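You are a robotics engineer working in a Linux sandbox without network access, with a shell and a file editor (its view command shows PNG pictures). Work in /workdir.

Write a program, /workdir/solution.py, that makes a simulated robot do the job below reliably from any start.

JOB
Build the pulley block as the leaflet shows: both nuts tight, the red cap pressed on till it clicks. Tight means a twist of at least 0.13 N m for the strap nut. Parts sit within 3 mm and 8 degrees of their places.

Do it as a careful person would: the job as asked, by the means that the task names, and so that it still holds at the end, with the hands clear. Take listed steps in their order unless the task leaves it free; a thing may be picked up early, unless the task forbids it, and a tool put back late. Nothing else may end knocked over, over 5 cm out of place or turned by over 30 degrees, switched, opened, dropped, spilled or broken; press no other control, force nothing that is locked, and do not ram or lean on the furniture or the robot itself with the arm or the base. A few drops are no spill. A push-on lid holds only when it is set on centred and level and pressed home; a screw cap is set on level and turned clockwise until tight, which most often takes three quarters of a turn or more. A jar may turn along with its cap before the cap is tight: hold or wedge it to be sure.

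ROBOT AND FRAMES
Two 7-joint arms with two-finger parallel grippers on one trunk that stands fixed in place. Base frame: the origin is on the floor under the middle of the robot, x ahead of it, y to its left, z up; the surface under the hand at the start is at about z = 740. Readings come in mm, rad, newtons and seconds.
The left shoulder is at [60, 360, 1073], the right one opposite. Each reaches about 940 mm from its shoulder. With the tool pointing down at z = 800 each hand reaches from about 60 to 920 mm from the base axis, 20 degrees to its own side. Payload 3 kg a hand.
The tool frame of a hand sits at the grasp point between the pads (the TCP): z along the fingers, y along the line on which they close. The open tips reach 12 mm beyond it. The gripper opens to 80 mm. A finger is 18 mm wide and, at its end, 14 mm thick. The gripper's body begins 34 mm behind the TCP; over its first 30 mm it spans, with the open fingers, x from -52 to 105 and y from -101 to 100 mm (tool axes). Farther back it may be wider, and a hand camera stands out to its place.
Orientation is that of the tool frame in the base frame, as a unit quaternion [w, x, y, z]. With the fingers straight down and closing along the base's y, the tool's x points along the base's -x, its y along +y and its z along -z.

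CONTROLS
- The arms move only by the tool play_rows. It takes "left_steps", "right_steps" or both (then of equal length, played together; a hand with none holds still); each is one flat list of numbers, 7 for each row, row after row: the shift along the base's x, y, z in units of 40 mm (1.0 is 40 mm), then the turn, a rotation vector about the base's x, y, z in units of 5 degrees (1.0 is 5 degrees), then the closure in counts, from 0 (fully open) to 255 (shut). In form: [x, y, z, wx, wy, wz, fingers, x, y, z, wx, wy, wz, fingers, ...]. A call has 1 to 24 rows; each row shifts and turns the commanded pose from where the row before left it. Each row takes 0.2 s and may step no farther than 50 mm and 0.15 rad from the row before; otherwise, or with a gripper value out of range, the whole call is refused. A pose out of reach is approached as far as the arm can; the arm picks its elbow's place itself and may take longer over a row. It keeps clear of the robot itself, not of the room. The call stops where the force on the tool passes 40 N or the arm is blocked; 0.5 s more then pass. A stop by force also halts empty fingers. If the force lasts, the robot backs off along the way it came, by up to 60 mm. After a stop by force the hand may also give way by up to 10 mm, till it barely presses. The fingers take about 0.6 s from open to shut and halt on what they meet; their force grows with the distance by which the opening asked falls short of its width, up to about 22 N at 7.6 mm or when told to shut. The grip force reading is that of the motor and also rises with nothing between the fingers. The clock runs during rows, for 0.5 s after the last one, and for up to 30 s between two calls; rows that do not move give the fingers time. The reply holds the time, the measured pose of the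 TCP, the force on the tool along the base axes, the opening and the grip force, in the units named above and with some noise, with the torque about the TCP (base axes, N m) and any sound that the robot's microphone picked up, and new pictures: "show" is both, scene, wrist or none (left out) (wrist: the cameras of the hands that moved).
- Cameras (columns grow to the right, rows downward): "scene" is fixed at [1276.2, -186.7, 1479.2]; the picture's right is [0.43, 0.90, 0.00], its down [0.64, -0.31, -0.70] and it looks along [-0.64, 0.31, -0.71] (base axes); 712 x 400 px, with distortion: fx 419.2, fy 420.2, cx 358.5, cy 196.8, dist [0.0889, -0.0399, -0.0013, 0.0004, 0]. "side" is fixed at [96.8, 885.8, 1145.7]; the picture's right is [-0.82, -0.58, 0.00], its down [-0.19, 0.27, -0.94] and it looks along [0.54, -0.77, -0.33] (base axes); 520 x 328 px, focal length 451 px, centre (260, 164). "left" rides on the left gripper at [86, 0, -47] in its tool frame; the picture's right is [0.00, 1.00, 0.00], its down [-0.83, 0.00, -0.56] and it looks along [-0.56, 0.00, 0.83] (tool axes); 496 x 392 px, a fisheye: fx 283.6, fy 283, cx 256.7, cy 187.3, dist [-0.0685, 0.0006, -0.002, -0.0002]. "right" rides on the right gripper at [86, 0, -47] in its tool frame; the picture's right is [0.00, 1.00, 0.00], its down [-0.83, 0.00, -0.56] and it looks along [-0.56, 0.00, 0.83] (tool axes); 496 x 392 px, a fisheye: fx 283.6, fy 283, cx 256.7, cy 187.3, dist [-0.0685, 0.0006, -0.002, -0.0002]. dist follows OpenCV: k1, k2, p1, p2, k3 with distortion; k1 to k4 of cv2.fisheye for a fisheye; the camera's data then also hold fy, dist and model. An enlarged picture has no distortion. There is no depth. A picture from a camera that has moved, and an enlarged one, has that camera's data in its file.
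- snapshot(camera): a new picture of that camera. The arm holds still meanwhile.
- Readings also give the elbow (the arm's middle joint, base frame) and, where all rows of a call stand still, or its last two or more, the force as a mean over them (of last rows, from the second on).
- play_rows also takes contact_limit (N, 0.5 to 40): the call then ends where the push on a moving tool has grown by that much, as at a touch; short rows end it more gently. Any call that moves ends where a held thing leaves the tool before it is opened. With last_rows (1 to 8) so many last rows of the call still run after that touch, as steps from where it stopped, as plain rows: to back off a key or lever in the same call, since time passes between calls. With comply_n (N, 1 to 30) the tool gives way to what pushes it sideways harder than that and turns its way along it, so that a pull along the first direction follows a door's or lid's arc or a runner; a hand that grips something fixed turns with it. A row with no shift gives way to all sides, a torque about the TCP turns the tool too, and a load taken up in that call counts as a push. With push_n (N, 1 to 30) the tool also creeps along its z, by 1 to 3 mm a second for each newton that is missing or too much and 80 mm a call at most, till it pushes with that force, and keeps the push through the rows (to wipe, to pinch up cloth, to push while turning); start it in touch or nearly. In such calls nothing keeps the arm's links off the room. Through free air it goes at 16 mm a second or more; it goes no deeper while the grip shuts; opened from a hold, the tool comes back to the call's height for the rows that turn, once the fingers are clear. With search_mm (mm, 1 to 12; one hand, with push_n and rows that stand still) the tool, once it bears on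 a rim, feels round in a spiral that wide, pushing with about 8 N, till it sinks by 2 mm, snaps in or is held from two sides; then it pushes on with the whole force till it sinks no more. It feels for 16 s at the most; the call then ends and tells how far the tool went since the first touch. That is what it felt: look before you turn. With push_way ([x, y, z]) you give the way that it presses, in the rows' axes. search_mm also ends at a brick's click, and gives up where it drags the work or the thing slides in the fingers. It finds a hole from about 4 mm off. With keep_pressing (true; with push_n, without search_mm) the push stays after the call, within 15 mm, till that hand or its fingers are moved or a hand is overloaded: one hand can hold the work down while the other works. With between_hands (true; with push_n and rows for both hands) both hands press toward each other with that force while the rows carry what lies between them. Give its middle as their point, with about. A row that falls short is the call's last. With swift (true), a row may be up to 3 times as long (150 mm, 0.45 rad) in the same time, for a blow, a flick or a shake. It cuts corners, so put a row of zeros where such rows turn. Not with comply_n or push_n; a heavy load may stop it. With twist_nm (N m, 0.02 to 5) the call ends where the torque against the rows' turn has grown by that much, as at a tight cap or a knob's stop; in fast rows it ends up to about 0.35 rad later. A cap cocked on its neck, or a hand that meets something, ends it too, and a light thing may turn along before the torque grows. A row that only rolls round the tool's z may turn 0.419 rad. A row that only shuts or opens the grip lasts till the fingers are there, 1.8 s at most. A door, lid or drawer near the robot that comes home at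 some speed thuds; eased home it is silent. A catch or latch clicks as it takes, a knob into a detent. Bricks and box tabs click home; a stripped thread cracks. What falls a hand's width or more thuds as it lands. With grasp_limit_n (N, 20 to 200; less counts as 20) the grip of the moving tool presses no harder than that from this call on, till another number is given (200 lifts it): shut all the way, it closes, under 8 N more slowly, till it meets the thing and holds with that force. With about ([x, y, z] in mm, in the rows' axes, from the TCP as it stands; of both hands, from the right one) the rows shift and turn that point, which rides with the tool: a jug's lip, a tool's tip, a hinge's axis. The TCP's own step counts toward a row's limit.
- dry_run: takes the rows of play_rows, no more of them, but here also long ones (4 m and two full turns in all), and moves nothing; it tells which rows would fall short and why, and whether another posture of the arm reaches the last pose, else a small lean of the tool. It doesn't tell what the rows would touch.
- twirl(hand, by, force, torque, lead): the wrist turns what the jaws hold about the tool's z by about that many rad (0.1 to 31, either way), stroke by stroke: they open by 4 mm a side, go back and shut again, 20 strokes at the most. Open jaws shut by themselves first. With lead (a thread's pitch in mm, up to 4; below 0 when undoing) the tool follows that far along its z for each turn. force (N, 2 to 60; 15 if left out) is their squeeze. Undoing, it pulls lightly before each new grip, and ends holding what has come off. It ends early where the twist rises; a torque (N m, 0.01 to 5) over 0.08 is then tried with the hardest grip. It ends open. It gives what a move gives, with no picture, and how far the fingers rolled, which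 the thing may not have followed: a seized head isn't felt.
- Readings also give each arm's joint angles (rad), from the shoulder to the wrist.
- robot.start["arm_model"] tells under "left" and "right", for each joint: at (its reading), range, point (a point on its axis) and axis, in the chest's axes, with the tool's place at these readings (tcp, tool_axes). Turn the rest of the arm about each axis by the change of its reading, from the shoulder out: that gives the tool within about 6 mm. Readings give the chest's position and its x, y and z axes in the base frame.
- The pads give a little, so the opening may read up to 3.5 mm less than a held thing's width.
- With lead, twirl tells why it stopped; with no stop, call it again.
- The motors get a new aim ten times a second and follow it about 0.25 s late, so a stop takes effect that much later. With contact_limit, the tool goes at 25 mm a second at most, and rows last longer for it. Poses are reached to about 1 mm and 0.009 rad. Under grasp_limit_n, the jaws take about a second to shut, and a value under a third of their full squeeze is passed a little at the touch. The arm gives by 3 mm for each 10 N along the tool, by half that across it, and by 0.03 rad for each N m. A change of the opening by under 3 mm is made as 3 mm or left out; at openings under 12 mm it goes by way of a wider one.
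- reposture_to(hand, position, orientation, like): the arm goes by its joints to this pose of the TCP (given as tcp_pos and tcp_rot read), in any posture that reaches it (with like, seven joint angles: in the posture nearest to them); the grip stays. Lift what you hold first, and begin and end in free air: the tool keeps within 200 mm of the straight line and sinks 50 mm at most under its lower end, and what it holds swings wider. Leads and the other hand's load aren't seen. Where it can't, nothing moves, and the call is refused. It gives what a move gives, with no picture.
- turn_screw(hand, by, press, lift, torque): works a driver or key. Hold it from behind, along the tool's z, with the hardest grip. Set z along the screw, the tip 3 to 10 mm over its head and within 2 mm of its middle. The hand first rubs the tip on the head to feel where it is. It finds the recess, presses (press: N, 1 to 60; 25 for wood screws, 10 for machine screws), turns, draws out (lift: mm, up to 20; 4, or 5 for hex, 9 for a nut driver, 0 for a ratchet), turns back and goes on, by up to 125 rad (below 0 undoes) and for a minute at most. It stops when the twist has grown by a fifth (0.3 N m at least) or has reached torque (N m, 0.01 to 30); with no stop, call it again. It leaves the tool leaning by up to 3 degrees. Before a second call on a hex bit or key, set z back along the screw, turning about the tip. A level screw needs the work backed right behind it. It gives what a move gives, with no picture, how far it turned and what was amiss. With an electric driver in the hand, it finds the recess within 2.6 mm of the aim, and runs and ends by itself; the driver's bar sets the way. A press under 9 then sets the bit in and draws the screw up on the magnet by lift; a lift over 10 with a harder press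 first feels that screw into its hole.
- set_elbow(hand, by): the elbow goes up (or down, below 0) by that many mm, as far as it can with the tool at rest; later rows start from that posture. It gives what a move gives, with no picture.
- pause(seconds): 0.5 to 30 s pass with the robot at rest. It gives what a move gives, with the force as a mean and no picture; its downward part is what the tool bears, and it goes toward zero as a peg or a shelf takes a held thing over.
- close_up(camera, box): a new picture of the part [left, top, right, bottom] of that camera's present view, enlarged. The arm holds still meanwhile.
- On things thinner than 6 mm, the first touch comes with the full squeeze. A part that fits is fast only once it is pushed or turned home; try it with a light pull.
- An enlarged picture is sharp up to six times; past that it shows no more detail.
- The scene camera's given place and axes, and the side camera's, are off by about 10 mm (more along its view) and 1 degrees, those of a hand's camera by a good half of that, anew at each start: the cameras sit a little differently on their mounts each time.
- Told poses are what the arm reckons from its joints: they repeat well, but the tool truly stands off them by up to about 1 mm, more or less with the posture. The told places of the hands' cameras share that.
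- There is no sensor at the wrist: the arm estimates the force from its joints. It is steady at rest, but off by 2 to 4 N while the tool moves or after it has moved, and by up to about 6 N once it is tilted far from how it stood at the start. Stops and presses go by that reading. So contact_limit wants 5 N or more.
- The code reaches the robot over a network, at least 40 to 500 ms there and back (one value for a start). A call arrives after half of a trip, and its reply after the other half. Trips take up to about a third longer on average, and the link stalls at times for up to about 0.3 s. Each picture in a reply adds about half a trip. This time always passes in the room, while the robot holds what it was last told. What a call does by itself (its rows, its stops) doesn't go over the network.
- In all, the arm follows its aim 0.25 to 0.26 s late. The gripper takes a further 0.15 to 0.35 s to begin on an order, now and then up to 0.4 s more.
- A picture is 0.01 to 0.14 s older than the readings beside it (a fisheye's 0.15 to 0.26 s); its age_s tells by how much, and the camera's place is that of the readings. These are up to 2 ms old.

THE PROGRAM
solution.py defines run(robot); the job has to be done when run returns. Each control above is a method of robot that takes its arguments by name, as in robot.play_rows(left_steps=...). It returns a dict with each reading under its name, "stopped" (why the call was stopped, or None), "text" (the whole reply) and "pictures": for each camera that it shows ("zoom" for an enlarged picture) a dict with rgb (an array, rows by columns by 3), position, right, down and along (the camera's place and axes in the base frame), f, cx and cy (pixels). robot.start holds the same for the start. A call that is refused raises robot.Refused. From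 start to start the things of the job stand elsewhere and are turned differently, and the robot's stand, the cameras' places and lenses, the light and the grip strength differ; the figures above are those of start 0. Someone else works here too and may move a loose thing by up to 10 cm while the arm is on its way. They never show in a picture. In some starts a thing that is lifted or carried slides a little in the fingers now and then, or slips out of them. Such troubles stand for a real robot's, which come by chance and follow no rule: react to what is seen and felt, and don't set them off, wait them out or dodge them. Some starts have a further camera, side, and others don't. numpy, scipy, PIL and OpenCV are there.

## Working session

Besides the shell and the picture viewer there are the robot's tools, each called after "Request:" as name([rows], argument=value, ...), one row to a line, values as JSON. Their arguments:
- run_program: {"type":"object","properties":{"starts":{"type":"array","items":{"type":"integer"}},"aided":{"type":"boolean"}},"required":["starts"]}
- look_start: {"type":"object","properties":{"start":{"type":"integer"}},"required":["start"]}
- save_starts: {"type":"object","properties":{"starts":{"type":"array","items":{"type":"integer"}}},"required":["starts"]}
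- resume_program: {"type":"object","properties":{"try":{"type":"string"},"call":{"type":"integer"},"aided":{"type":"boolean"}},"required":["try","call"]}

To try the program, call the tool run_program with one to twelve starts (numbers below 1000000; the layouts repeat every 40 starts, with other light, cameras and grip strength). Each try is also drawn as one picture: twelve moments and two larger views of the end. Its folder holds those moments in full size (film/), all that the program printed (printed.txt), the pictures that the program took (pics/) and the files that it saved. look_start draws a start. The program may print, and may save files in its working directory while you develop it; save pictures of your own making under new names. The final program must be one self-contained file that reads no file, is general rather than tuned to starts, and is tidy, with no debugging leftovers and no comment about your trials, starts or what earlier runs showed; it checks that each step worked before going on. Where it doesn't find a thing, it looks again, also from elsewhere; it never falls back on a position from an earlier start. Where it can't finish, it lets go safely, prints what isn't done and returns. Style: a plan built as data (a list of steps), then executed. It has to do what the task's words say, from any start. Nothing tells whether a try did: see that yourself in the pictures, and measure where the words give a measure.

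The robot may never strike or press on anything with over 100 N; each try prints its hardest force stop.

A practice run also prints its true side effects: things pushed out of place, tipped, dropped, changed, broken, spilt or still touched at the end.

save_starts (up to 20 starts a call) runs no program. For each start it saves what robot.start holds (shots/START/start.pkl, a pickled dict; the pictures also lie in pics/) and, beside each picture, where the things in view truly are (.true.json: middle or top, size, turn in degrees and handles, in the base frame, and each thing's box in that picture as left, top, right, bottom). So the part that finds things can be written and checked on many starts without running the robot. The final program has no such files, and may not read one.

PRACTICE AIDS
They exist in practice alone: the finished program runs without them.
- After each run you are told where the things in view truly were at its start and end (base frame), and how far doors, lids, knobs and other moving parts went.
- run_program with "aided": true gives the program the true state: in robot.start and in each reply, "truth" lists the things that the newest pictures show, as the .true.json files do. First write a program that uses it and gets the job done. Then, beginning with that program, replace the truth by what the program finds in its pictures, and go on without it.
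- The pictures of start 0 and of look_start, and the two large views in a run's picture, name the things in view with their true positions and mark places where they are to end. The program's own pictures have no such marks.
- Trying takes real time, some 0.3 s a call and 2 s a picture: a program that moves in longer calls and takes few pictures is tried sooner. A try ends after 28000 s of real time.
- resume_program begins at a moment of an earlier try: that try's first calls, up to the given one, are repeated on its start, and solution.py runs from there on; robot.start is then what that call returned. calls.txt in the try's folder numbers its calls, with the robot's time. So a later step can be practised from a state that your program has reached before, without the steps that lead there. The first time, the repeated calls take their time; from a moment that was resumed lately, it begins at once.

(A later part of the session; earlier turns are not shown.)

```bash
cd /workdir && cat src/j_scout.py src/h_terrain.py
```

```text
# ---------------------------------------------------------------- getting about and looking

SIGHT = about((0, -1, 0), 24) @ UP  # the way, in the tool frame, in which a hand camera sees clear of its fingers
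ROUND_THE_BASE = [(0, 0), (-50, 0), (-70, 30), (0, 30), (70, 30), (50, 0)]
TILES = [(x, y, 0) for k, y in enumerate(range(-420, 451, 145)) for x in (-130, 15, 160)[::(-1) ** k]]
WIDE, CLOSE = (18, 28), (3, 4)  # margins aside and above
TOUCH = 7.0  # N


class Trouble(Exception):
    """Something keeps the job from going on."""


class Lost(Trouble):
    """A part is not where it should be; it was last at place."""

    def __init__(self, part):
        super().__init__(f"the {part.name} is not to be seen")
        self.place = part.middle


def stance(point, yaw, pitch, distance):
    R = hand_turn(yaw, pitch)
    return pose(point - R @ (CAMERA[:3, 3] + distance * SIGHT), R)


class Scout:
    """Moves the hands over the bench and finds things with their cameras."""

    def __init__(self, robot):
        self.link = Link(robot)
        self.arms = [Arm(self.link, side) for side in ("left", "right")]
        self.bench, self.busy = None, list(self.arms)

    def clearance(self, arm, poses, margin):
        """How far each pose has to rise for the arm, and what it holds, to be clear."""
        terrain = Terrain(self.bench, self.bench.solids(), margin=margin)
        rise = terrain.lift(arm, poses, round(arm.width), round(arm.width))
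        if arm.load:
            rise = np.maximum(rise, terrain.rise("fingers", carry(arm.load.pose, arm.load.shape.skin), poses))
        return rise

    def cleared(self, arm, poses):
        poses = np.array([arm.nearest(T, FOLDED + 60, EASY) for T in poses])
        return shifted(poses, np.maximum(self.clearance(arm, poses, (10, 14)), 0)[:, None] * UP)

    def check_hold(self, arm, stopped=None):
        if arm.load and (arm.width < 8 or "left the tool" in (stopped or "")):
            part, arm.load = arm.held(), None
            raise Lost(part)

    def way(self, arm, target, margin):
        """Rows that go up, across and down, no higher than the things on the way ask for."""
        path = np.array([arm.aim, *arm.between(arm.aim, target, 9 if arm.load else 14, 2.5)])
        level = path[:, 2, 3] + self.clearance(arm, path, margin)
        level[[0, -1]] = np.maximum(level, path[:, 2, 3])[[0, -1]]
        count = np.arange(len(path))
        level = (level - 8 * np.maximum(np.abs(count[:, None] - count) - 1, 0)).max(1)
        level = np.minimum(np.maximum.accumulate(level), np.maximum.accumulate(level[::-1])[::-1])
        path[:, 2, 3] = level
        up = arm.between(arm.aim, path[0], 20) if level[0] > arm.aim[2, 3] + 1 else []
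        down = [path[-1], *arm.between(path[-1], target, 14)] if level[-1] > target[2, 3] + 1 else []
        return [*up, *path[:-1:3], path[-1], *down]

    def route(self, arm, target, margin=WIDE):
        """Goes to a pose clear of the things on the bench, after a knock by feel; False if it does not get there."""
        care = {}
        for _ in range(3):
            stopped = arm.follow(self.way(arm, target, margin), **care)
            self.check_hold(arm, stopped)
            if stopped:
                care = {"contact_limit": 2 * TOUCH}
                self.check_hold(arm, arm.move(shifted(arm.aim, 40 * UP), **care))
            elif arm.wound:
                self.check_hold(arm, arm.follow(self.way(arm, arm.home, WIDE)))
                self.check_hold(arm, arm.move(shifted(arm.aim, (arm.home - arm.aim)[2, 3] * UP)))
                arm.unwind()
            else:
                break
            margin = WIDE
        return arm.at(target)

    def feel(self, arm, target):
        """Goes gently to a pose. The force is only an estimate, so a touch counts once it is felt twice in one spot."""
        for _ in range(4):
            before = arm.tool
            self.check_hold(arm, arm.move(target, stride=4, contact_limit=TOUCH))
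            if arm.at(target) or np.linalg.norm((arm.tool - before)[:3, 3]) < 1.5:
                break

    def park(self, but=None):
        for arm in self.busy:
            if arm is not but and not any(self.route(arm, arm.home) for _ in range(2)):
                raise Trouble(f"the {arm.side} arm does not get out of the way")
        self.busy = [but] if but else []

    def travel(self, arm, target):
        self.park(but=arm)
        return self.route(arm, target)

    def nearer(self, point):
        return min(self.arms, key=lambda arm: np.linalg.norm(point - arm.shoulder))

    def view(self, arm, tool, point, radius):
        self.travel(arm, self.cleared(arm, [tool])[0])
        return arm.look(point, radius)

    def vantage(self, arm, tools, shape, T, screens, enough):
        """Goes to the first of these poses from which enough of a shape is seen, or else to the best."""
        shares = []
        for tool in (tools := self.cleared(arm, tools)):
            shares.append(arm.sees(tool, shape, T, screens) - (abs(arm.winding(tool)) > 160))
            if shares[-1] > enough:
                break
        self.travel(arm, tools[np.argmax(shares)])

    def watch(self, arm, part, screens, first=(), turn=0, radius=None):
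        """A close view of a part, if possible from the poses first; turn asks for one from another side."""
        facing = heading(part.middle - arm.shoulder) + turn
        others = [stance(part.middle, facing + yaw, pitch, 150) for pitch in (0, -24) for yaw in (0, -45, 45, -90, 90)]
        self.vantage(arm, [*first, *others], part.shape, part.pose, screens, 0.78)
        return arm.look(part.middle, radius or part.shape.radius + 14)

    def locate_mat(self):
        views = [View(self.link.robot.start["pictures"][arm.side]) for arm in self.arms]
        for pitch in (15, 30, None):
            mat, fill = find_mat(views)
            if fill > 0.35:
                self.bench = Bench(mat)
                return
            for arm in self.arms if pitch else ():
                arm.move(pose((500, 220 * arm.sign, 1060), hand_turn(0, pitch)))
                views.append(View(self.link.call("snapshot", camera=arm.side)["pictures"][arm.side]))
        raise Trouble("the mat is not to be seen")

    def calibrate(self, arm):
        """Finds the base, and how the arm's camera sits on its mount; returns the views that it took."""
        for distance, radius, reach in ((170, 92, 26), (220, 125, 50)):
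            point = carry(self.bench.base, 45 * UP)
            facing = heading(point - arm.shoulder)
            views = [self.view(arm, stance(point, facing + yaw, pitch, distance), point, radius)
                     for yaw, pitch in ROUND_THE_BASE]
            fit = fit_mount(views, STAND, self.bench.base, reach)
            for view in views:
                view.forget()
            if fit.support > 0.42:
                arm.mount = fit.mount
                self.bench = Bench(levelled(fit.pose @ inverse(QUARTER), MAT_TOP))
                return views
        raise Trouble("the base is not to be seen in its jig")

    def survey(self, points, yaw, views=()):
        """Looks at the table round these points, then more closely at what it cannot make out."""
        bench, views = self.bench, list(views)
        for arm in sorted(self.arms, key=lambda arm: arm not in self.busy):
            views += [self.view(arm, stance(point, yaw, 10, 230), point, 98)
                      for point in points if self.nearer(point) is arm]
        for place in recognise(views, bench)[:8]:
            if bench.missing() and not bench.taken(place):
                blob = Part("nut", pose(place - NUT.middle))
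                view = self.watch(self.nearer(place), blob, bench.around(place, 15), turn=yaw, radius=55)
                recognise([view], bench, close=True)

    def take_bearings(self):
        self.locate_mat()
        views = [view for arm in self.arms for view in self.calibrate(arm)[::3]]
        self.survey(carry(self.bench.mat, TILES), 0, views)

    def lacks_parts(self):
        """Whether a part is missing, once the doubtful ones have been looked at closely."""
        for part in [part for part in self.bench.loose if part.score < CERTAIN]:
            with contextlib.suppress(Lost):
                self.examine(self.nearer(part.middle), part)
        return bool(self.bench.missing())

    def search_block(self, turn):
        point = carry(self.bench.base, (PLAN[len(self.bench.built)].seat + 7) * UP)
        arm = self.nearer(point)
        view = self.view(arm, stance(point, heading(point - arm.shoulder) + turn, -24, 170), point, 85)
        recognise_on_block(view, self.bench)

    def search_near(self, place):
        """Looks for a part that was lost at this place, on the table and on the block by turns."""
        place = np.array([*place[:2], MAT_TOP])
        square = list(itertools.product((-70, 70), (-70, 70), (0,)))
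        for offsets, yaw, turn in (([(0, 0, 0)], 0, 0), (square, 0, 70), ([(0, 0, 0)], 70, -70)):
            if np.linalg.norm(place - self.bench.base[:3, 3]) < 150 and self.lacks_parts():
                self.search_block(turn)
            if self.lacks_parts():
                self.survey(place + offsets, yaw)

    def search_for(self, name):
        for yaw in (65, -65, 0):
            if not self.bench.named(name):
                self.survey(carry(self.bench.mat, TILES), yaw)

    def examine(self, arm, part, first=()):
        """Corrects the pose of a loose part by a close look, and by looks from other sides if that leaves doubt."""
        bench, spread, found = self.bench, [2, 2, 2.5, 3, 3, 5], []
        screens = bench.around(part.middle, part.shape.radius, part)
        for turn in (0, 70, -70):
            view = self.watch(arm, part, screens, () if turn else first, turn)
            seen = match(view, part.name, [part.pose], 5, spread, arm.hider(screens))
            if seen.score < 0.68 or max(part.tilt, seen.tilt) > 5:
                guesses = resting_poses(part.kind, part.middle, float(bench.support(part.middle)), leaning=True)
                seen = best_founded([seen, match(view, part.name, guesses, 12, spread, arm.hider(screens), tries=4)])
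            found.append(grounded(view, seen, bench, 3))
            if not 0.25 < surest(found).score < 0.6:
                break
        if surest(found).score < 0.45:
            bench.loose.remove(part)
            bench.gone.append(part)
            raise Lost(part)
        part.pose, part.score = surest(found).pose, 1.0

    def still_there(self, arm, part):
        view = arm.look(part.middle, part.shape.radius + 8)
        hidden = arm.hider(self.bench.around(part.middle, part.shape.radius, part))
        return align(view, part.shape, [part.pose], 2.5, [1, 1, 1.5, 2, 2, 2], hidden).support > 0.3


# ---------------------------------------------------------------- keeping clear


def surface(boxes, spacing):
    """Points on the open faces of boxes in the tool frame, but for those that face the wrist."""
    points = []
    for box in boxes:
        axes = [np.linspace(low, high, int(np.ceil((high - low) / spacing)) + 1) for low, high in box.reshape(3, 2)]
        grid = np.stack(np.meshgrid(*axes), -1).reshape(-1, 3)
        points.append(grid[(grid[:, :2] == box[0:4:2]).any(1) | (grid == box[1::2]).any(1)])
    ahead = np.vstack(points)[:, None] + [0, 0, 0.5]
    covered = ((ahead > boxes[:, 0::2]) & (ahead < boxes[:, 1::2])).all(2).any(1)
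    return np.vstack(points)[~covered].astype(np.float32)


BODY_POINTS = np.vstack([surface(BODY[:-1], 8.1), surface(BODY[-1:], 19)])


@functools.lru_cache(64)
def finger_points(narrow, wide):
    """Points on what the fingers sweep between two openings."""
    one = surface(FINGER + np.array([0, 0, narrow, wide, 0, 0]) / 2, 4.6)
    return np.vstack([one, one * np.float32([1, -1, 1])])


class Terrain:
    """A height map of the bench in the mat's frame, grown by a margin for the fingers, the hand and the wrist."""
    CELL, CORNER, SIZE = 1.5, (-330, -600), (480, 820)
    MARGINS = {"fingers": (1.5, 1), "near fingers": (4.5, 0), "hand": (3, 3), "near hand": (9, 7), "wrist": (55, 50)}

    def __init__(self, bench, solids, target=None, margin=(0, 0)):
        """The target is no obstacle to the fingers."""
        self.to_cells = np.diag([1 / self.CELL] * 2 + [1, 1]) @ inverse(bench.mat @ pose([*self.CORNER, -MAT_TOP]))
        y, x = (self.CORNER[k] + self.CELL * np.ogrid[:self.SIZE[1], :self.SIZE[0]][1 - k] for k in (1, 0))
        table = MAT_TOP - MAT_THICKNESS
        ground = np.where((np.abs(x) < MAT_HALF[0]) & (np.abs(y) < MAT_HALF[1]), MAT_TOP, table)
        slope = np.clip((x - LEAFLET[0, 3]) / LEAFLET[0, 2], 0, LEAFLET_SIZE[1]) * LEAFLET[2, 2]
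        ground = np.maximum(ground, table + slope * (np.abs(y) < LEAFLET_SIZE[0] + 3)).astype(np.float32)
        bare = self.raised(ground, bench.hulls(solids))
        whole = self.raised(bare, [carry(target.pose, hull) for hull in target.shape.hulls]) if target else bare
        self.maps = {}
        for level, (aside, above) in self.MARGINS.items():
            kernel = np.ones([2 * round((aside + margin[0]) / self.CELL) + 1] * 2, np.uint8)
            self.maps[level] = cv2.dilate(bare if "fingers" in level else whole, kernel) + above + margin[1]

    def raised(self, heights, hulls):
        tops = np.zeros_like(heights)
        for hull in sorted(hulls, key=lambda hull: hull[:, 2].max()):
            outline = cv2.convexHull(np.round(carry(self.to_cells, hull)[:, :2]).astype(np.int32))
            cv2.fillConvexPoly(tops, outline, float(hull[:, 2].max()))
        return np.maximum(heights, tops)

    def rise(self, level, points, poses=np.eye(4)[None]):
        """How far points, carried by each of a stack of poses, have to rise to be clear; below zero if they are."""
        if not len(poses):
            return np.zeros(0)
        rows, points = np.float32(self.to_cells @ poses), np.float32(np.c_[points, np.ones(len(points))].T)
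        x, y, z = (rows[:, k] @ points for k in range(3))
        return (cv2.remap(self.maps[level], x, y, cv2.INTER_NEAREST, borderMode=cv2.BORDER_REPLICATE) - z).max(1)

    def lift(self, arm, poses, narrow, wide, near=""):
        """The same for the arm, its fingers moving between two openings."""
        last, wrist = arm.joints(poses)
        links = [last] + [wrist + share * (arm.shoulder - wrist) for share in (0, 0.12, 0.24)]
        return np.max([self.rise(near + "fingers", finger_points(narrow, wide), poses),
                       self.rise(near + "hand", BODY_POINTS, poses),
                       *(self.rise("wrist", [[0, 0, 0]], shifted(poses, link - poses[:, :3, 3])) for link in links)], 0)
```

```bash
cd /workdir && cat src/k_builder.py
```

```text
# ---------------------------------------------------------------- building

MOST_PRESS = 33.0  # N
TIGHT = 0.2  # N m
PITCH = 1.0
PECKS = [(0, 0), (1, 0), (-1, 0), (0, 1), (0, -1)]


def last_step(name):
    return [step for step in PLAN if step.name == name][-1]


class Handler(Scout):
    """Takes parts up, carries them and lets them go."""
    errand = None  # the move for which a part was last taken up

    def choose(self, plan, parts):
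        """The move that plan chooses for one of the parts, once the arm that makes it has had a close look."""
        move, looked = plan(parts), []
        if not move:
            for part in parts:
                self.examine(self.nearer(part.middle), part)
            move = plan(parts)
        while move and (move.arm, move.part) not in looked:
            looked.append((move.arm, move.part))
            self.examine(move.arm, move.part, [shifted(move.pick, 85 * UP)])
            move = plan([move.part]) or plan(parts)
        return move

    def take(self, move):
        """Grasps the part of a move; False where it does not come between the pads."""
        arm, part, grip, above = move.arm, move.part, move.grip, shifted(move.pick, 22 * UP)
        self.park(but=arm)
        arm.grip(grip.opening)
        if self.route(arm, above, CLOSE) and (part.failures or part.threaded or self.still_there(arm, part)):
            arm.trim(above)
            self.feel(arm, move.pick)
        if arm.at(move.pick):
            arm.grip(0)
            if grip.width - 5 < arm.width < grip.width + 2:
                arm.load, self.errand = Part(part.name, inverse(arm.tool) @ move.frame), move
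                self.bench.loose.remove(part)
                self.link.sounds.clear()
                return True
            arm.grip(grip.opening)
        self.bench.shunned.append(move.pick)
        part.failures += 1
        return False

    def fetch(self, move):
        """Takes up a loose part; where that fails, it sees at once what has become of it."""
        if self.take(move):
            return True
        self.examine(move.arm, move.part, [shifted(move.pick, 85 * UP)])
        return False

    def let_go(self, arm):
        arm.load = None
        arm.grip(arm.width + 10)

    def put_down(self, move):
        arm = move.arm
        put = move.put @ inverse(move.pick) @ move.frame @ inverse(arm.load.pose)
        if not any(self.travel(arm, shifted(put, 18 * UP)) for _ in range(2)):
            if np.linalg.norm((arm.tool - put)[:3, 3]) > 40:
                raise Trouble(f"the {move.part.name} cannot be laid down")
        self.feel(arm, put)
        self.let_go(arm)
        self.bench.loose.append(move.outcome())

    def put_back(self):
        self.put_down(replace(self.errand, put=self.errand.pick, goal=self.errand.frame))

    def in_hand(self, move, step):
        """A planner for the part as the hand holds it now."""
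        arm, part = move.arm, move.arm.held()
        taken = [(arm, move.grip, arm.tool[None], part.pose[None], np.zeros(1))]
        return Planner(self.arms, self.bench, part, step, taken)

    def set_aside(self, move, step):
        self.bench.shunned.append(move.pick)
        if relay := self.in_hand(move, step).relay():
            self.put_down(relay)
        else:
            self.put_back()

    def move_off(self, part):
        """Lays a part down on a free spot of the mat."""
        move = self.choose(lambda _: Planner(self.arms, self.bench, part, last_step(part.name)).relay(), [part])
        part.failures += not move
        part.weighed = part.failures > 1
        if move and self.fetch(move):
            self.put_down(move)

    def shove(self, planner):
        """Pushes a part along the table with one finger, to where it can be taken; False if there is no such way."""
        if not (found := planner.shove()):
            return False
        arm, start, shift = found
        self.park(but=arm)
        arm.grip(OPENING)
        if self.route(arm, shifted(start, 22 * UP), CLOSE):
            self.feel(arm, start)
        if arm.at(start):
            arm.move(shifted(arm.aim, shift), stride=4, contact_limit=1.5 * TOUCH)
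            planner.part.pose = shifted(planner.part.pose, (arm.tool - start)[:3, 3] - 7 * unit(shift))
        return True

    def measure_load(self, arm):
        """Finds the held part between the pads, where it may have slid, tipped or turned."""
        part, pads = arm.held(), carry(arm.tool, PAD_DEPTH * UP)
        view = arm.look(part.middle, part.shape.radius + 8)
        slides = itertools.product((-6, 0, 6), (0,), (0, 4)) if part.kind.flat else [(0, 0, 0)]
        spins = range(-18, 19, 6) if part.kind.swivels else (0,)
        guesses = [pose(pads + arm.tool[:3, :3] @ slide, about(arm.tool[:3, 1], tip)) @ shifted(part.pose, -pads)
                   @ pose(turn=about(UP, spin)) for slide in slides for tip in range(-27, 28, 9) for spin in spins]
        fit = locate(view, part.kind, guesses, 6, [0.7, 0.7, 2, 3, 3, 2], arm.hider([]), tries=3)
        if fit.support > 0.38:
            arm.load.pose = inverse(arm.tool) @ fit.pose
        return fit.support > 0.38

    def measure_pins(self, arm):
        """Finds the base, which has some play in the jig, by its pins. The centre pin alone does not show its turn."""
        bench = self.bench
        view = arm.look(carry(bench.base, (PIN_TOP - 18) * UP), 58)
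        screens = bench.stack(bench.built)[3:] + [(arm.load.shape, arm.held().pose)]
        yaws = (0,) if last_step("nut") in bench.built else range(-6, 7, 2)
        guesses = [bench.base @ pose(turn=about(UP, yaw)) for yaw in yaws]
        fit = align(view, PINS, guesses, 5, [2, 2, 0.6, 0.1, 0.1, 2], arm.hider(screens))
        if fit.support > 0.15:
            bench.base = levelled(fit.pose, fit.pose[2, 3])
        return fit.support > 0.15

    def measure_plates(self, arm):
        """Finds the base by the edges of all its plates."""
        bench, strap = self.bench, last_step("strap")
        guesses = [bench.jig @ pose(turn=about(UP, yaw)) for yaw in range(-8, 9, 2)]
        for turn in (0, 70, -70):
            view = self.watch(arm, Part(strap.name, bench.jig @ strap.place), [], turn=turn, radius=78)
            fit = align(view, PLATES, guesses, 6, [2, 2, 0.6, 0.2, 0.2, 3], arm.hider([]))
            if fit.support > 0.3:
                bench.base = levelled(fit.pose, fit.pose[2, 3])
                return
        raise Trouble("the block does not stand in its jig")

    def lower(self, arm, put, step):
        """Lowers the held part down its pin; where it lands on a rim, it is tried a little to each side."""
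        for aside in PECKS:
            over = shifted(put, [*aside, (arm.aim - put)[2, 3]])
            if any(aside):
                over = shifted(over, 2.5 * UP)
                self.check_hold(arm, arm.move(over))
            arm.trim(over)
            stopped = arm.move(shifted(put, [*aside, 0.4]), stride=4, contact_limit=TOUCH)
            self.check_hold(arm, stopped)
            enough = PIN_TOP - (3 if step.action == "screw" else 4.5)
            if step.name == "sheave":
                enough = step.seat + 4 if stopped else PIN_TOP
            if arm.held().pose[2, 3] - self.bench.base[2, 3] < enough:
                return True
        return False

    def bring(self, move, step):
        """Carries the held part over its pin and down it, as far as the hand can follow; False if it won't go on."""
        arm, bench = move.arm, self.bench
        for attempt in range(3):
            put = move.goal @ inverse(arm.load.pose)
            across = unit(put[:3, 1] * [1, 1, 0])
            hovers = [shifted(put, (PIN_TOP + height - step.seat) * UP + aside * across)
                      for aside in np.roll((0, 60, -60), attempt) for height in (40, 60)]
            self.vantage(arm, hovers, TIPS, bench.base, [], 0.8)
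            if not self.measure_load(arm) or not self.measure_pins(arm):
                continue
            move = self.in_hand(move, step).direct(near=True)
            if not move:
                return False
            over = shifted(move.goal @ inverse(arm.load.pose), (PIN_TOP + 3 - step.seat) * UP)
            if not self.route(arm, shifted(over, 8 * UP), CLOSE):
                return False
            self.check_hold(arm, arm.move(over))
            if self.lower(arm, move.put, step):
                return True
            self.check_hold(arm, arm.move(over))
        return False

    def tap(self, planner, place):
        """Frees a part that is cocked on its pin with the fingertips; returns the arm that did it."""
        if not (found := planner.tap()):
            raise Trouble(f"the {planner.part.name} sits wrong and cannot be reached")
        arm, low = found
        self.park(but=arm)
        arm.grip(0)
        if self.route(arm, shifted(low, 20 * UP), CLOSE) and arm.move(low, stride=2, contact_limit=TOUCH):
            arm.move(shifted(arm.aim, (place - planner.part.pose)[:3, 3] * [1, 1, 0]), stride=1)
        return arm

    def lead_home(self, part, step):
        """Takes a part that sits wrong on its pin and leads it to its place; returns the arm that tried."""
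        planner = Planner(self.arms, self.bench, part, step)
        move = planner.direct(near=True)
        self.bench.loose.append(part)
        arm = move.arm if move else self.tap(planner, self.bench.base @ step.place)
        if move and self.take(move):
            level = shifted(move.put, (move.pick - move.put)[2, 3] * UP)
            arm.follow(arm.between(arm.aim, level, 2, 2) + arm.between(level, move.put, 2), contact_limit=TOUCH)
        else:
            self.bench.loose.remove(part)
        return arm


class Builder(Handler):
    """Carries out the steps and checks them."""

    def __init__(self, robot):
        super().__init__(robot)
        self.flaws = {}  # what is amiss but does not keep the job from going on

    def thread(self, arm):
        self.let_go(arm)
        return True

    def screw(self, arm):
        """Twirls the nut till the twist has risen in two calls running, which turns the block a little too."""
        arm.play([arm.aim] * 8, push_n=4)
        lowest = (self.bench.base + arm.tool - arm.held().pose)[2, 3] + last_step("nut").seat
        arm.load, risen = None, False
        for by in (6.3, 20, 20, 20, 20, 6.3, 6.3):
            reply = self.link.call("twirl", hand=arm.side, by=by, force=15, torque=TIGHT, lead=PITCH)
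            arm.aim, arm.opening = arm.tool, arm.width
            before, risen = risen, "twist" in (reply["stopped"] or "")
            if tight := before and risen and abs(reply["fingers rolled"]) < 1.5:
                break
            if arm.tool[2, 3] < lowest - 1:
                arm.move(shifted(arm.aim, (lowest + 1 - arm.aim[2, 3]) * UP))
        self.measure_plates(arm)
        return tight

    def press(self, arm):
        """Presses the cap on as it is held and, if that is not enough, with the shut fingertips."""
        self.push(arm)
        self.let_go(arm)
        if not self.snapped():
            over = pose(carry(self.bench.base, (PIN_TOP + 40) * UP), arm.aim[:3, :3])
            arm.move(over)
            arm.grip(0)
            arm.move(shifted(over, -25 * UP), stride=4, contact_limit=TOUCH)
            self.push(arm)
        return self.snapped()

    def push(self, arm):
        """Presses down in small steps, giving way to the side, till a snap is heard."""
        rest = arm.reading("force") * [1, 1, 0]
        for _ in range(12):
            force = arm.reading("force") - rest
            deeper = shifted(arm.aim, [*0.1 * force[:2], -2])
            if self.snapped() or force[2] > MOST_PRESS or arm.play([deeper] * 2)["stopped"]:
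                break
        arm.move(arm.tool)

    def snapped(self):
        return any("snap" in sound or "click" in sound for sound in self.link.sounds)

    def inspect(self, arm, step):
        """The step's part as it sits on its pin; one that seems to sit wrong is looked at from another side too."""
        bench, kind, covered, found = self.bench, KINDS[step.name], step in self.bench.built, []
        place, screens = bench.base @ step.place, bench.stack(other for other in bench.built if other != step)[1:]
        guesses = [shifted(place, rise * UP) for rise in np.arange(0, 1 if covered else PIN_TOP - step.seat - 2, 3)]
        if kind.flat:
            guesses += [place @ pose(turn=about(UP, yaw)) for yaw in range(-12, 13, 3)]
        if kind.swivels:
            guesses += [place @ pose(turn=about(UP, yaw) @ about((0, 1, 0), droop))
                        for yaw in range(-72, 73, 6) for droop in (0, 5)]
        for turn in (0, 70, -70):
            first = [] if turn else [shifted(arm.aim, max(place[2, 3] + 90 - arm.aim[2, 3], 0) * UP)]
            view = self.watch(arm, Part(step.name, place), screens, first, turn, kind.shape.radius + 22)
            found.append(match(view, step.name, guesses, 2, [0.7, 0.7, 2, 3, 3, 4], arm.hider(screens), 3, covered))
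            part = max(found, key=lambda part: part.score + 0.1 * self.sits(part, step))
            if part.score > 0.3 and (turn or self.sits(part, step)):
                return replace(part, threaded=True)
        raise Lost(Part(step.name, place))

    def sits(self, part, step):
        off = inverse(self.bench.base @ step.place) @ part.pose
        return off[2, 3] < 4.5 and part.tilt < 10 and (part.kind.round or abs(heading(off[:3, 0])) < 4.5)

    def finish(self, arm, step):
        """Does the step's action with the part on its pin, and again after leading it home if it sits wrong."""
        done = step.action == "thread"
        for tries_left in (3, 2, 1, 0):
            if arm.load:
                done |= getattr(self, step.action)(arm)
            part = self.inspect(arm, step)
            if done and self.sits(part, step):
                return
            if tries_left:
                arm = self.lead_home(part, step)
        raise Trouble(f"the {step.name} does not sit right")

    def fit(self, move, step):
        """Fits the part that was taken up for this move; False if it had to be laid down again."""
        try:
            if not self.bring(move, step):
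                self.set_aside(move, step)
                return False
        except Lost as lost:
            # A part that slips out over its pin may have gone down it.
            if np.linalg.norm((lost.place - carry(move.goal, move.part.shape.middle))[:2]) > 12:
                raise
        self.finish(move.arm, step)
        return True

    def in_the_way(self, part):
        """Whether this part lies on the block, or the growing block would shut it in before its turn."""
        if self.bench.on_block(part):
            return True
        if part.weighed or np.linalg.norm(part.middle - self.bench.base[:3, 3]) > 170:
            return False
        part.weighed = not Planner(self.arms, self.bench, part, last_step(part.name)).threatened()
        return not part.weighed

    def make_room(self, parts, step):
        """Frees one of the parts that cannot be taken, by moving off a neighbour or else by a shove."""
        bench = self.bench
        planners = [Planner(self.arms, bench, part, step) for part in parts]
        crowded = [planner.part for planner in planners if planner.picks(planner.part, bench.stack(bench.built))]
        gaps = {other: min(gap_between(part, other) for part in crowded) + 30 * other.failures
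                for other in bench.loose if crowded and other not in parts}
        if min(gaps.values(), default=np.inf) < 55:
            self.move_off(min(gaps, key=gaps.get))
        elif not any(map(self.shove, planners)):
            raise Trouble(f"the {step.name} cannot be taken where it lies")

    def advance(self, step):
        """Makes one move toward a step; True once the step is done."""
        bench = self.bench
        if part := next(filter(self.in_the_way, bench.loose), None):
            self.move_off(part)
            return False
        self.search_for(step.name)
        if not (parts := bench.named(step.name)):
            raise Trouble(f"no {step.name} is to be found")
        move = self.choose(lambda some: next_move(self.arms, bench, some, step), parts)
        if not move:
            self.make_room(parts, step)
        elif self.fetch(move):
            if move.final:
                return self.fit(move, step)
            self.put_down(move)
        return False

    def carry_out(self, step):
        for _ in range(14):
            try:
                if self.advance(step):
                    self.bench.built.append(step)
                    return
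            except Lost as lost:
                self.search_near(lost.place)
        raise Trouble(f"the {step.name} could not be fitted")

    def straighten_eyes(self):
        """Turns the eyes back by their rings where later parts have jolted them round on their pins."""
        self.measure_plates(self.busy[0])
        for step in (step for step in PLAN if KINDS[step.name].swivels):
            self.flaws.pop(step.name, None)
            try:
                self.finish(self.busy[0], step)
            except Trouble as trouble:
                self.flaws[step.name] = trouble

    def square_up(self):
        """Tightening turns the block as far as the jig allows, so it is taken by its top cheek and turned back."""
        bench, step, arm = self.bench, last_step("cheek"), self.busy[0]
        ends = [(x, 0, 0) for x in (CHEEK.low[0], CHEEK.high[0])]
        for tries_left in (3, 2, 1, 0):
            self.measure_plates(arm)
            if np.hypot(*(carry(bench.base, ends) - carry(bench.jig, ends)).T[:2]).max() < 2.8 - 0.4 * tries_left:
                return
            if tries_left:
                cheek, bench.base = Part(step.name, levelled(bench.base, MAT_TOP) @ step.place), bench.jig
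                arm = self.lead_home(cheek, step)
                self.let_go(arm)
        self.flaws["block"] = "the block stays a little askew in its jig"

    def withdraw(self):
        """Lays down what is still held and takes the hands away."""
        with contextlib.suppress(Trouble, self.link.robot.Refused):
            if any(arm.load for arm in self.arms):
                self.put_back()
        with contextlib.suppress(Trouble, self.link.robot.Refused):
            if self.bench:
                self.park()


def run(robot):
    builder = Builder(robot)
    try:
        builder.take_bearings()
        for step in PLAN:
            builder.carry_out(step)
            for check in step.checks:
                getattr(builder, check)()
        print("The pulley block is built.")
    except (Trouble, robot.Refused) as trouble:
        print(f"Stopped: {trouble}.")
        for step in PLAN[len(builder.bench.built) if builder.bench else 0:]:
            print(f"Not done: {step.action} the {step.name}.")
    for flaw in builder.flaws.values():
        print(f"Not right: {flaw}.")
    builder.withdraw()
```

```bash
cd /workdir && cat src/i_planning.py src/e_arm.py
```

```text
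# ---------------------------------------------------------------- planning a move

PAD_DEPTH = 7.0  # how far beyond the TCP the pads hold a part
RELAY_COST = 20.0


@dataclass
class Move:
    """An arm takes a part at pick and lets it go at put, from where it comes to rest at goal."""
    arm: Arm
    part: Part
    grip: Grip
    pick: np.ndarray
    frame: np.ndarray  # the part's pose, turned within its symmetry so that it is carried onto goal
    put: np.ndarray
    goal: np.ndarray
    cost: float
    final: bool = True

    def outcome(self):
        """The part as it lies after it has been put down on the mat."""
        part = Part(self.part.name, self.goal).plain()
        if part.kind.round:
            part = part.squared()
            part.pose[2, 3] += MAT_TOP - carry(part.pose, part.shape.skin)[:, 2].min()
        return part


@functools.cache
def grasps(kind, grip):
    """The tool's poses in a part's frame for one of its grips, and their costs."""
    across_bore = kind.round and grip.frame[2, 2] > 0.9
    yaws, pitches = ((0,), range(-180, 180, 6)) if across_bore else ((0, 180), range(-48, 49, 6))
    rolls = range(-9, 10, 3) if kind.flat else (0,)
    tools, costs = [], []
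    for yaw, pitch, roll, off in itertools.product(yaws, pitches, rolls, (0, -3, 3, -6, 6)):
        R = hand_turn(yaw, pitch, roll)
        tool = grip.frame @ pose(R @ [-off, 0, -PAD_DEPTH], R)
        if kind.swivels:
            skin = carry(inverse(tool), kind.shape.skin)
            if hand_gap(skin, grip.width).min() < -0.8 or hand_gap(skin, grip.opening).min() < 2:
                continue
        tools.append(tool)
        costs.append(grip.cost + abs(roll) + abs(off) / 2)
    return np.reshape(tools, (-1, 4, 4)), np.array(costs)


def purchase(grip, held):
    """For each pose of the part in the tool, how well the pad that has less of the band holds it; 1 is enough."""
    lines = np.array([(0, y, z) for y in (-0.5, 0.5) for z in np.linspace(-0.5, 0.5, 30)]) * [0, grip.width, grip.band]
    points = carry_all(held @ grip.frame, lines)
    on_pad = (np.abs(points[..., 0]) < 8.5) & (np.abs(points[..., 2] - 3.25) < 8.75)
    return on_pad.reshape(-1, 2, 30).mean(2).min(1) * max(grip.band / 10, 1)


def alike(kind, T):
    """The poses in which a part looks as it does at T."""
    yaws = range(0, 360, 15 if kind.round else 180 if kind.flat else 360)
    return np.array([T @ pose(turn=about(UP, yaw)) @ side for yaw in yaws for side in kind.sides])


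def resting(kind, spot, rest):
    """Poses in which a part may be let go at a spot of the mat so as to lie at the tilt rest, and their costs."""
    goals, costs = [], []
    tips = range(-21, 22, 7) if kind.round else (0,)
    for yaw, tip, sign in itertools.product(range(0, 360, 30 if rest else 15), tips, (1, -1) if rest else (1,)):
        R = about(UP, yaw) @ about((0, 1, 0), sign * rest + tip)
        T = pose([*(spot - R @ kind.shape.middle)[:2], MAT_TOP - (kind.shape.skin @ R[2]).min()], R)
        goals += [T @ side for side in kind.sides]
        costs += [(tip * kind.shape.radius / (65 if rest else 130)) ** 2] * len(kind.sides)
    return np.array(goals), np.array(costs)


def cheapest(moves):
    return min(filter(None, moves), key=lambda move: move.cost, default=None)


def least_cost(picks):
    return min((costs.min() for *_, costs in picks), default=np.inf)


class Planner:
    """Finds the next move of a part toward the place of a step: straight there, or by way of a spot on the mat."""

    def __init__(self, arms, bench, part, step, taken=None):
        """With taken, the part is in a hand already."""
        self.arms, self.bench, self.part, self.step = arms, bench, part, step
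        self.solids = bench.stack(PLAN[:PLAN.index(step)]) + bench.scattered(part)
        self.terrain = Terrain(bench, self.solids)
        self.taken = taken or self.picks(part, bench.solids(part, step))

    def strain(self, arm, poses):
        """The cost of the arm's posture; poses like those at which something went wrong cost more."""
        cost = (lean(poses) / 14) ** 2 + 12 * np.abs(poses[:, 2, 1]) + (arm.winding(poses) / 70) ** 2
        cost += (np.maximum(arm.stretch(poses) - EASY, 0) / 7) ** 2
        for T in self.bench.shunned:
            cost += 6 * ((turn_between(poses, T) < 29) & (np.linalg.norm(poses[:, :3, 3] - T[:3, 3], axis=1) < 30))
        return cost

    def picks(self, part, solids):
        """The best way to take each grasp that can be had, as rows of arm, grip, tool poses, frames and costs."""
        kind, terrain, taken, least = part.kind, Terrain(self.bench, solids, part), [], np.inf
        turned = part.pose @ np.array([pose(turn=about(UP, yaw)) for yaw in range(0, 360, 15 if kind.round else 360)])
        grips = [grip for grip in kind.grips if not (part.threaded and grip.aside)]
        for grip, arm in itertools.product(sorted(grips, key=lambda grip: grip.cost), self.arms):
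            if grip.cost > least + 3:
                break
            tools, costs = grasps(kind, grip)
            frames = turned @ pose(grip.aside * grip.frame[:3, 1])
            every = frames[:, None] @ tools
            turn, grasp = np.nonzero(arm.reaches(every))
            poses, frames = every[turn, grasp], frames[turn]
            poses = shifted(poses, np.maximum(terrain.lift(arm, poses, grip.width, grip.opening), 0)[:, None] * UP)
            share = purchase(grip, np.linalg.inv(poses) @ frames)
            poses, frames, grasp, share = (column[share > 0.35] for column in (poses, frames, grasp, share))
            if len(poses):
                tight = terrain.lift(arm, poses, grip.width, grip.opening, "near ") > 0.5
                costs = costs[grasp] + self.strain(arm, poses) + 5 * tight + 45 * np.maximum(1 - share, 0) ** 2
                order = np.argsort(costs)
                best = order[np.unique(grasp[order], return_index=True)[1]]
                taken.append((arm, grip, poses[best], frames[best], costs[best]))
                least = min(least, costs.min())
        return taken

    def moves(self, part, taken, goals, goal_costs, fall, most_lean=50, most_turn=180):
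        """The moves from these picks to these goals, the best first.

        The part falls where the hand cannot follow it down: fall gives the greatest height and the cost of each mm.
        A hand that may hardly lean is also kept over the part's middle.
        """
        found = []
        for arm, grip, poses, frames, costs in taken:
            puts = goals[:, None] @ (np.linalg.inv(frames) @ poses)
            turns = turn_between(puts, poses) * (most_turn < 180)
            centred = (np.linalg.norm(puts[..., :2, 3] - goals[:, None, :2, 3], axis=-1) < 2) | (most_lean > 5)
            goal, pick = np.nonzero(arm.reaches(puts) & (lean(puts) < most_lean) & (turns < most_turn) & centred)
            puts = puts[goal, pick]
            costs = costs[pick] + goal_costs[goal] + self.strain(arm, puts) + turns[goal, pick] / 6
            some = np.argsort(costs)[:800]
            drops = np.maximum(self.terrain.lift(arm, puts[some], grip.width + 5, grip.width + 9), 0)
            found += [Move(arm, part, grip, poses[pick[k]], frames[pick[k]], shifted(puts[k], drop * UP),
                           goals[goal[k]], costs[k] + fall[1] * drop)
                      for k, drop in zip(some, drops) if drop <= fall[0]]
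        return sorted(found, key=lambda move: move.cost)

    def direct(self, part=None, near=False):
        """The best move straight to the pin, of the part as it lies or as it would lie; near if it is at the pin."""
        taken = self.picks(part, self.solids) if part else self.taken
        part, step = part or self.part, self.step
        goals = alike(part.kind, self.bench.base @ step.place)
        fall = max(PIN_TOP - 25 - step.seat, 4) + 4 * near, 0.4 if part.kind.swivels else 0.1
        most_lean = ((37, 45) if step.action == "thread" else (2, 4.5))[near]
        return cheapest(self.moves(part, taken, goals, np.zeros(len(goals)), fall, most_lean, 55 if near else 180))

    def free(self, points, poses):
        """Whether the mat is bare under the points, carried by each of the poses."""
        flattened = pose((MAT_TOP + 7.5) * UP, np.diag([1, 1, 0])) @ poses
        on_mat = (self.bench.floor(carry_all(poses, points)) == MAT_TOP).all(1)
        return on_mat & (self.terrain.rise("near hand", points, flattened) < 0)

    def spots(self):
        """Free places on the mat, those first that both arms reach well."""
        grid = self.bench.mat @ np.array([pose((x, y, 0)) for x in range(-135, 136, 15) for y in range(-315, 316, 15)])
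        room = min(self.part.shape.high[1] + 10, 30) * np.linspace(-1, 1, 9)
        disc = np.array([(x, y, 0) for x in room for y in room if np.hypot(x, y) <= room[-1]])
        grid = grid[self.free(disc, grid)]
        crowded, grid = ~self.free(1.6 * disc, grid), grid[:, :3, 3]
        far = np.max([np.linalg.norm((grid - arm.shoulder)[:, :2], axis=1) for arm in self.arms], 0)
        costs = np.maximum(far, 720) + 60 * crowded + np.linalg.norm(grid - self.part.middle, axis=1) / 10
        spots = []
        for point in grid[np.argsort(costs)]:
            if all(np.linalg.norm(point - other) > 45 for other in spots):
                spots.append(point)
        return spots[:16]

    def relay(self):
        """The best move to a free spot: one from which the part goes straight on, or else one that lays it better."""
        part, shape, found = self.part, self.part.shape, []
        inner = np.vstack([shape.middle + share * (shape.skin - shape.middle) for share in (1, 0.75, 0.5, 0.25)])
        rests = [0] + [rest for rest in (90, 180) if rest in part.kind.rests and rest < part.tilt + 55]
        for rest, spot in itertools.product(rests, self.spots() if self.taken else []):
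            if len(found) >= 4 or found and rest:
                break
            goals, costs = resting(part.kind, spot, rest)
            free = self.free(inner, goals)
            options = self.moves(part, self.taken, goals[free], costs[free], fall=(10 if part.kind.flat else 3, 1))
            axis = 2 if rest else 0
            turns = rest or not part.kind.round
            ways = {turns and round(heading(move.goal[:3, axis]) / 45): move for move in options[::-1]}
            for move in sorted(ways.values(), key=lambda move: move.cost)[:8 if rest else 4]:
                move.cost, move.final = move.cost + RELAY_COST + self.onward(move.outcome()), False
                found += [move] if np.isfinite(move.cost) else []
        return cheapest(found)

    def onward(self, part):
        """The cost of going on with a part that would lie like this; each further move turns it a quarter upright."""
        if part.tilt < 45:
            return getattr(self.direct(part), "cost", np.inf)
        found, quarters = [np.inf], round(part.tilt / 90)
        for _, _, poses, frames, costs in self.picks(part, self.solids):
            over = -(poses[:, :3, 2] * frames[:, :3, 2]).sum(1)
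            turnable = (np.abs(over) if part.kind.flips else over) > (0.6 if quarters == 1 else -0.8)
            found += list(costs[turnable] + quarters * RELAY_COST)
        return min(found)

    def tap(self):
        """An arm, and the pose in which its shut fingertips have pressed the high side of the part level; or None."""
        part, found = self.part.plain(), []
        top, hull = carry(part.pose, part.shape.high[2] * UP), part.shape.hulls[0]
        rim = carry(part.pose, hull[hull[:, 2] == hull[:, 2].max()][::2])
        tools = np.array([pose(turn=hand_turn(yaw, pitch)) @ pose((x, y, -12)) for yaw, pitch, x, y
                          in itertools.product(range(0, 360, 15), range(-36, 37, 12), (-4, 4), (-8, 0, 8))])
        for arm, spot in itertools.product(self.arms, rim[rim[:, 2] > (top[2] + rim[:, 2].max()) / 2 - 0.5]):
            poses = shifted(tools, [*spot[:2], top[2] - 2])
            poses = poses[arm.reaches(poses)]
            poses = poses[self.terrain.lift(arm, poses, 0, 0) < 0]
            tight = self.terrain.lift(arm, poses, 0, 0, "near ") > 0
            found += [(cost, arm, T) for cost, T in zip(self.strain(arm, poses) + 5 * tight - 4 * spot[2], poses)]
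        return min(found, key=lambda item: item[0])[1:] if found else None

    def shoves(self):
        """The ways to push the part along: an arm, a pose with one open finger behind the part, and a shift."""
        part, shape = self.part, self.part.shape
        terrain, skin = Terrain(self.bench, self.bench.solids(part), part), carry(part.pose, shape.skin) - part.middle
        shrink = 1 - [4, 4, 0] / (shape.high - shape.middle)
        core = carry(part.pose, shape.middle + (shape.skin - shape.middle) * shrink)
        tools = np.array([pose((skin[:, 2].min() + abs(pitch) / 6.5) * UP, hand_turn(yaw, pitch)) @ pose((0, y, -12))
                          for yaw, pitch, y in itertools.product(range(0, 360, 15), range(-36, 37, 12), (-47, 47))])
        for length, turn, aside, arm in itertools.product((30, 50, 70, 100), range(0, 360, 30), (0, -5, 5), self.arms):
            way, across, _ = about(UP, heading(part.pose[:3, 1]) + turn).T
            shifts = np.arange(length, -1, -10)[:, None] * way
            if max(terrain.rise("fingers", core + shift) for shift in shifts) > 3:
                continue
            behind = (skin[np.abs(skin @ across - aside) < 11] @ way).min() - 15
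            poses = shifted(tools, part.middle + behind * way + aside * across)
            rises = np.where(arm.reaches(poses) & arm.reaches(shifted(poses, shifts[0])), 0, np.inf)
            for shift in shifts:
                left = np.isfinite(rises)
                rises[left] = np.maximum(rises[left], terrain.lift(arm, shifted(poses[left], shift), OPENING, OPENING))
                rises[rises > np.ptp(skin[:, 2]) - 2] = np.inf
            best = np.argmin(rises + self.strain(arm, poses))
            if np.isfinite(rises[best]):
                yield arm, shifted(poses[best], rises[best] * UP), shifts[0]

    def shove(self):
        """The one of them that leaves the part easiest to take and nearest to an end of the block; or None."""
        @functools.cache
        def cost(*shift):
            moved = replace(self.part, pose=shifted(self.part.pose, shift - 10 * unit(shift)))
            along = min(abs(carry(inverse(self.bench.base), moved.middle)[0]), 90)
            return min(least_cost(self.picks(moved, self.solids)), 60) + np.linalg.norm(shift) / 4 - along / 2

        return min(self.shoves(), key=lambda shove: cost(*shove[2]), default=None)

    def threatened(self):
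        """Whether the growing block will make the part much harder to take than it is now."""
        later = self.picks(self.part, self.bench.stack(PLAN[:PLAN.index(self.step)]))
        return least_cost(later) > least_cost(self.taken) + 15


def next_move(arms, bench, parts, step):
    planners = [Planner(arms, bench, part, step) for part in parts]
    best = cheapest(planner.direct() for planner in planners)
    for planner in planners:
        if not best or best.final and best.cost > RELAY_COST + 12:
            best = cheapest([best, planner.relay()])
    return best
# ---------------------------------------------------------------- the arms

OPENING = 80.0
FOLDED, EASY, REACH = 245.0, 700.0, 718.0  # from the shoulder to the wrist
CAMERA = pose((85, 0, -48), np.array([[0, 1, 0], [-0.827, 0, -0.562], [-0.562, 0, 0.827]]).T)
# Boxes in the tool frame as ranges of x, |y| and z; those of a finger count y from its pad.
FINGER = np.array([[-9, 9, 0, 14.5, -5.5, 12], [-9.5, 9.5, 4, 20, -14, -5.5], [-10.5, 10.5, 9, 26, -34, -14]])
BODY = np.array([[-20, 20, -101, 101, -50, -34], [-24, 24, -101, 101, -75, -50], [-32, 32, -101, 101, -108, -75],
                 [-52, -20, -17, 17, -82, -44], [75, 112, -14, 14, -85, -46], [20, 90, -6, 6, -100, -66],
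                 [-55, 90, -55, 55, -160, -108]])


def hand_gap(points, width):
    """The distance from points in the tool frame to the hand."""
    boxes = np.vstack([FINGER + np.array([0, 0, 1, 1, 0, 0]) * width / 2, BODY])
    p = np.stack([points[..., 0], np.abs(points[..., 1]), points[..., 2]], -1)[..., None, :]
    out = np.maximum(boxes[:, 0::2] - p, p - boxes[:, 1::2])
    return (np.linalg.norm(np.maximum(out, 0), axis=-1) + np.minimum(out.max(-1), 0)).min(-1)


class Link:
    """The robot and its latest readings."""

    def __init__(self, robot):
        self.robot, self.readings, self.sounds = robot, dict(robot.start), []

    def call(self, control, **arguments):
        reply = getattr(self.robot, control)(**arguments)
        self.readings.update(reply)
        self.sounds += [reply["heard"]] if reply.get("heard") else []
        return reply


class Arm:
    """One arm. Rows add up on the commanded pose, which is kept in aim."""

    def __init__(self, link, side):
        self.link, self.side = link, side
        self.sign = 1 if side == "left" else -1
        chest = np.array(link.readings["chest position"], float)
        self.shoulder = chest + link.robot.start["arm_model"][side]["point"][0] @ np.array(link.readings["chest axes"])
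        self.lens = link.robot.start["pictures"][side]
        self.home = pose((540, 520 * self.sign, 1020), hand_turn())
        self.aim, self.opening, self.mount = self.tool, OPENING, np.eye(4)
        self.load = None  # the part that it holds, posed in the tool frame

    def reading(self, name):
        return np.array(self.link.readings[f"{self.side}_{name}"], float)

    @property
    def tool(self):
        return pose(self.reading("tcp_pos"), Rotation.from_quat(np.roll(self.reading("tcp_rot"), -1)).as_matrix())

    @property
    def width(self):
        return float(self.reading("width"))

    def joints(self, T):
        """Where the last two joints stand for a pose, or for a stack of poses."""
        along = T[..., :3, 2]
        last = T[..., :3, 3] - 207 * along
        back = self.shoulder - last
        return last, last + 88 * unit(back - along * (back * along).sum(-1, keepdims=True))

    def stretch(self, T):
        return np.linalg.norm(self.joints(T)[1] - self.shoulder, axis=-1)

    def winding(self, T):
        """How far the last joint is turned from the middle of its range."""
        shoulder = np.einsum("...ji,...j->...i", T[..., :3, :3], self.shoulder - T[..., :3, 3])
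        return wrap(heading(shoulder) + 45 * self.sign)

    def reaches(self, T):
        stretch, level = self.stretch(T), np.abs(T[..., 2, 1]) < 0.37
        return (FOLDED < stretch) & (stretch < REACH) & (np.abs(self.winding(T)) < 162) & (lean(T) < 50) & level

    def nearest(self, T, least, most):
        """T, drawn toward the shoulder or away from it till the stretch lies between least and most."""
        for _ in range(150):
            stretch = self.stretch(T)
            if least <= stretch <= most:
                break
            T = shifted(T, np.copysign(2, stretch - least) * unit((self.shoulder - T[:3, 3]) * [1, 1, 0]))
        return T

    def at(self, T):
        return np.linalg.norm((self.tool - T)[:3, 3]) < 4 and turn_between(self.tool, T) < 2.3

    @property
    def wound(self):
        """Whether the upper arm has turned round about itself, or the elbow has gone beyond straight."""
        joints = self.reading("joint angles")
        return abs(joints[0]) + abs(joints[2]) > 3.4 or joints[3] < 0.44

    def unwind(self):
        like = [float(angle) for angle in self.link.robot.start[f"{self.side}_joint angles"]]
        with contextlib.suppress(self.link.robot.Refused):
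            self.link.call("reposture_to", hand=self.side, position=self.reading("tcp_pos").tolist(),
                           orientation=self.reading("tcp_rot").tolist(), like=like)
        self.aim = self.tool

    def wrist(self, T):
        """The tool's lean as a rotation vector, and its yaw counted the way round that the last joint allows."""
        tip = swing(-UP, T[:3, 2])
        near = heading(T[:3, 3] - self.shoulder) - 45 * self.sign + self.winding(T)
        return rotvec(tip), near + wrap(heading(-tip.T @ T[:3, 0]) - near)

    def between(self, start, end, stride, turn=7.5):
        """Poses from start to end, in steps of at most stride mm and turn degrees."""
        (lean_a, yaw_a), (lean_b, yaw_b) = self.wrist(start), self.wrist(end)
        shift = end[:3, 3] - start[:3, 3]
        degrees = np.hypot(np.degrees(np.linalg.norm(lean_b - lean_a)), yaw_b - yaw_a)
        count = int(np.ceil(max(np.linalg.norm(shift) / stride, degrees / turn, 1e-6)))
        return [pose(start[:3, 3] + share * shift, Rotation.from_rotvec(lean_a + share * (lean_b - lean_a)).as_matrix()
                     @ hand_turn(yaw_a + share * (yaw_b - yaw_a))) for share in np.arange(1, count + 1) / count]

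    def steps(self, start, poses):
        closure = round(255 * (1 - self.opening / OPENING))
        rows = [[*(b[:3, 3] - a[:3, 3]) / 40, *np.degrees(rotvec(b[:3, :3] @ a[:3, :3].T)) / 5, closure]
                for a, b in zip([start, *poses], poses)]
        return {f"{self.side}_steps": [float(number) for row in rows for number in row]}

    def play(self, poses, **options):
        """Plays these poses as rows, and ends early at a stop."""
        for first in range(0, len(poses), 24):
            some = poses[first:first + 24]
            reply = self.link.call("play_rows", **self.steps(self.aim, some), **options)
            self.aim = some[-1]
            if reply["stopped"] or "out of reach" in reply["text"]:
                self.aim = self.tool
                break
        return reply

    def settle(self, share=0.4):
        """In free air the tool rests round the commanded pose, so its readings correct the aim kept here."""
        error = offset_from(self.aim, self.tool)
        self.aim = self.tool if np.linalg.norm(error[:3]) > 4 else twisted(self.aim, share * error)

    def follow(self, poses, **options):
        """Goes through these poses and comes to rest; returns why it was stopped, if it was."""
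        most = np.clip(max(self.stretch(self.aim), self.stretch(poses[-1])), EASY, REACH) + 1.5
        stopped = self.play([self.nearest(T, FOLDED - 3, most) for T in [*poses, poses[-1]]], **options)["stopped"]
        if not options:
            self.settle()
        return stopped

    def move(self, target, stride=25.0, **options):
        return self.follow(self.between(self.aim, target, stride), **options)

    def grip(self, opening, **options):
        self.opening = float(np.clip(opening, 0, OPENING))
        return self.play([self.aim], **options)

    def trim(self, target):
        """Corrects what the tool stands off a pose."""
        for _ in range(3):
            if np.linalg.norm((self.tool - target)[:2, 3]) > 0.35:
                self.move(target)

    def held(self, tool=None):
        return Part(self.load.name, (self.tool if tool is None else tool) @ self.load.pose)

    def hider(self, solids):
        return occluder(solids, self.tool, self.width)

    def camera(self, tool):
        wide = View(self.lens)
        wide.pose = tool @ CAMERA @ self.mount
        return wide

    def sees(self, tool, shape, T, screens):
        """The share of a shape's edges that the camera would see, with the tool at this pose."""
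        wide = self.camera(tool)
        points, pixels, _ = model_edges(wide, shape, T)
        screens = screens + ([(self.load.shape, tool @ self.load.pose)] if self.load else [])
        return (wide.inside(pixels[::3], 25) & ~occluder(screens, tool, self.width)(wide.eye, points[::3])).mean()

    def look(self, point, radius):
        """An enlarged view of the ball with this radius round point."""
        wide = self.camera(self.tool)
        across = swing(UP, point - wide.eye)[:, :2].T
        turns = np.linspace(0, 2 * np.pi, 12)
        pixels = wide.project(point + radius * np.c_[np.cos(turns), np.sin(turns)] @ across)
        low = np.clip(pixels.min(0), 0, wide.size - 30)
        box = [*low, *np.clip(pixels.max(0), low + 25, wide.size - 1)]
        reply = self.link.call("close_up", camera=self.side, box=[int(round(edge)) for edge in box])
        return View(reply["pictures"]["zoom"], self.mount)
```

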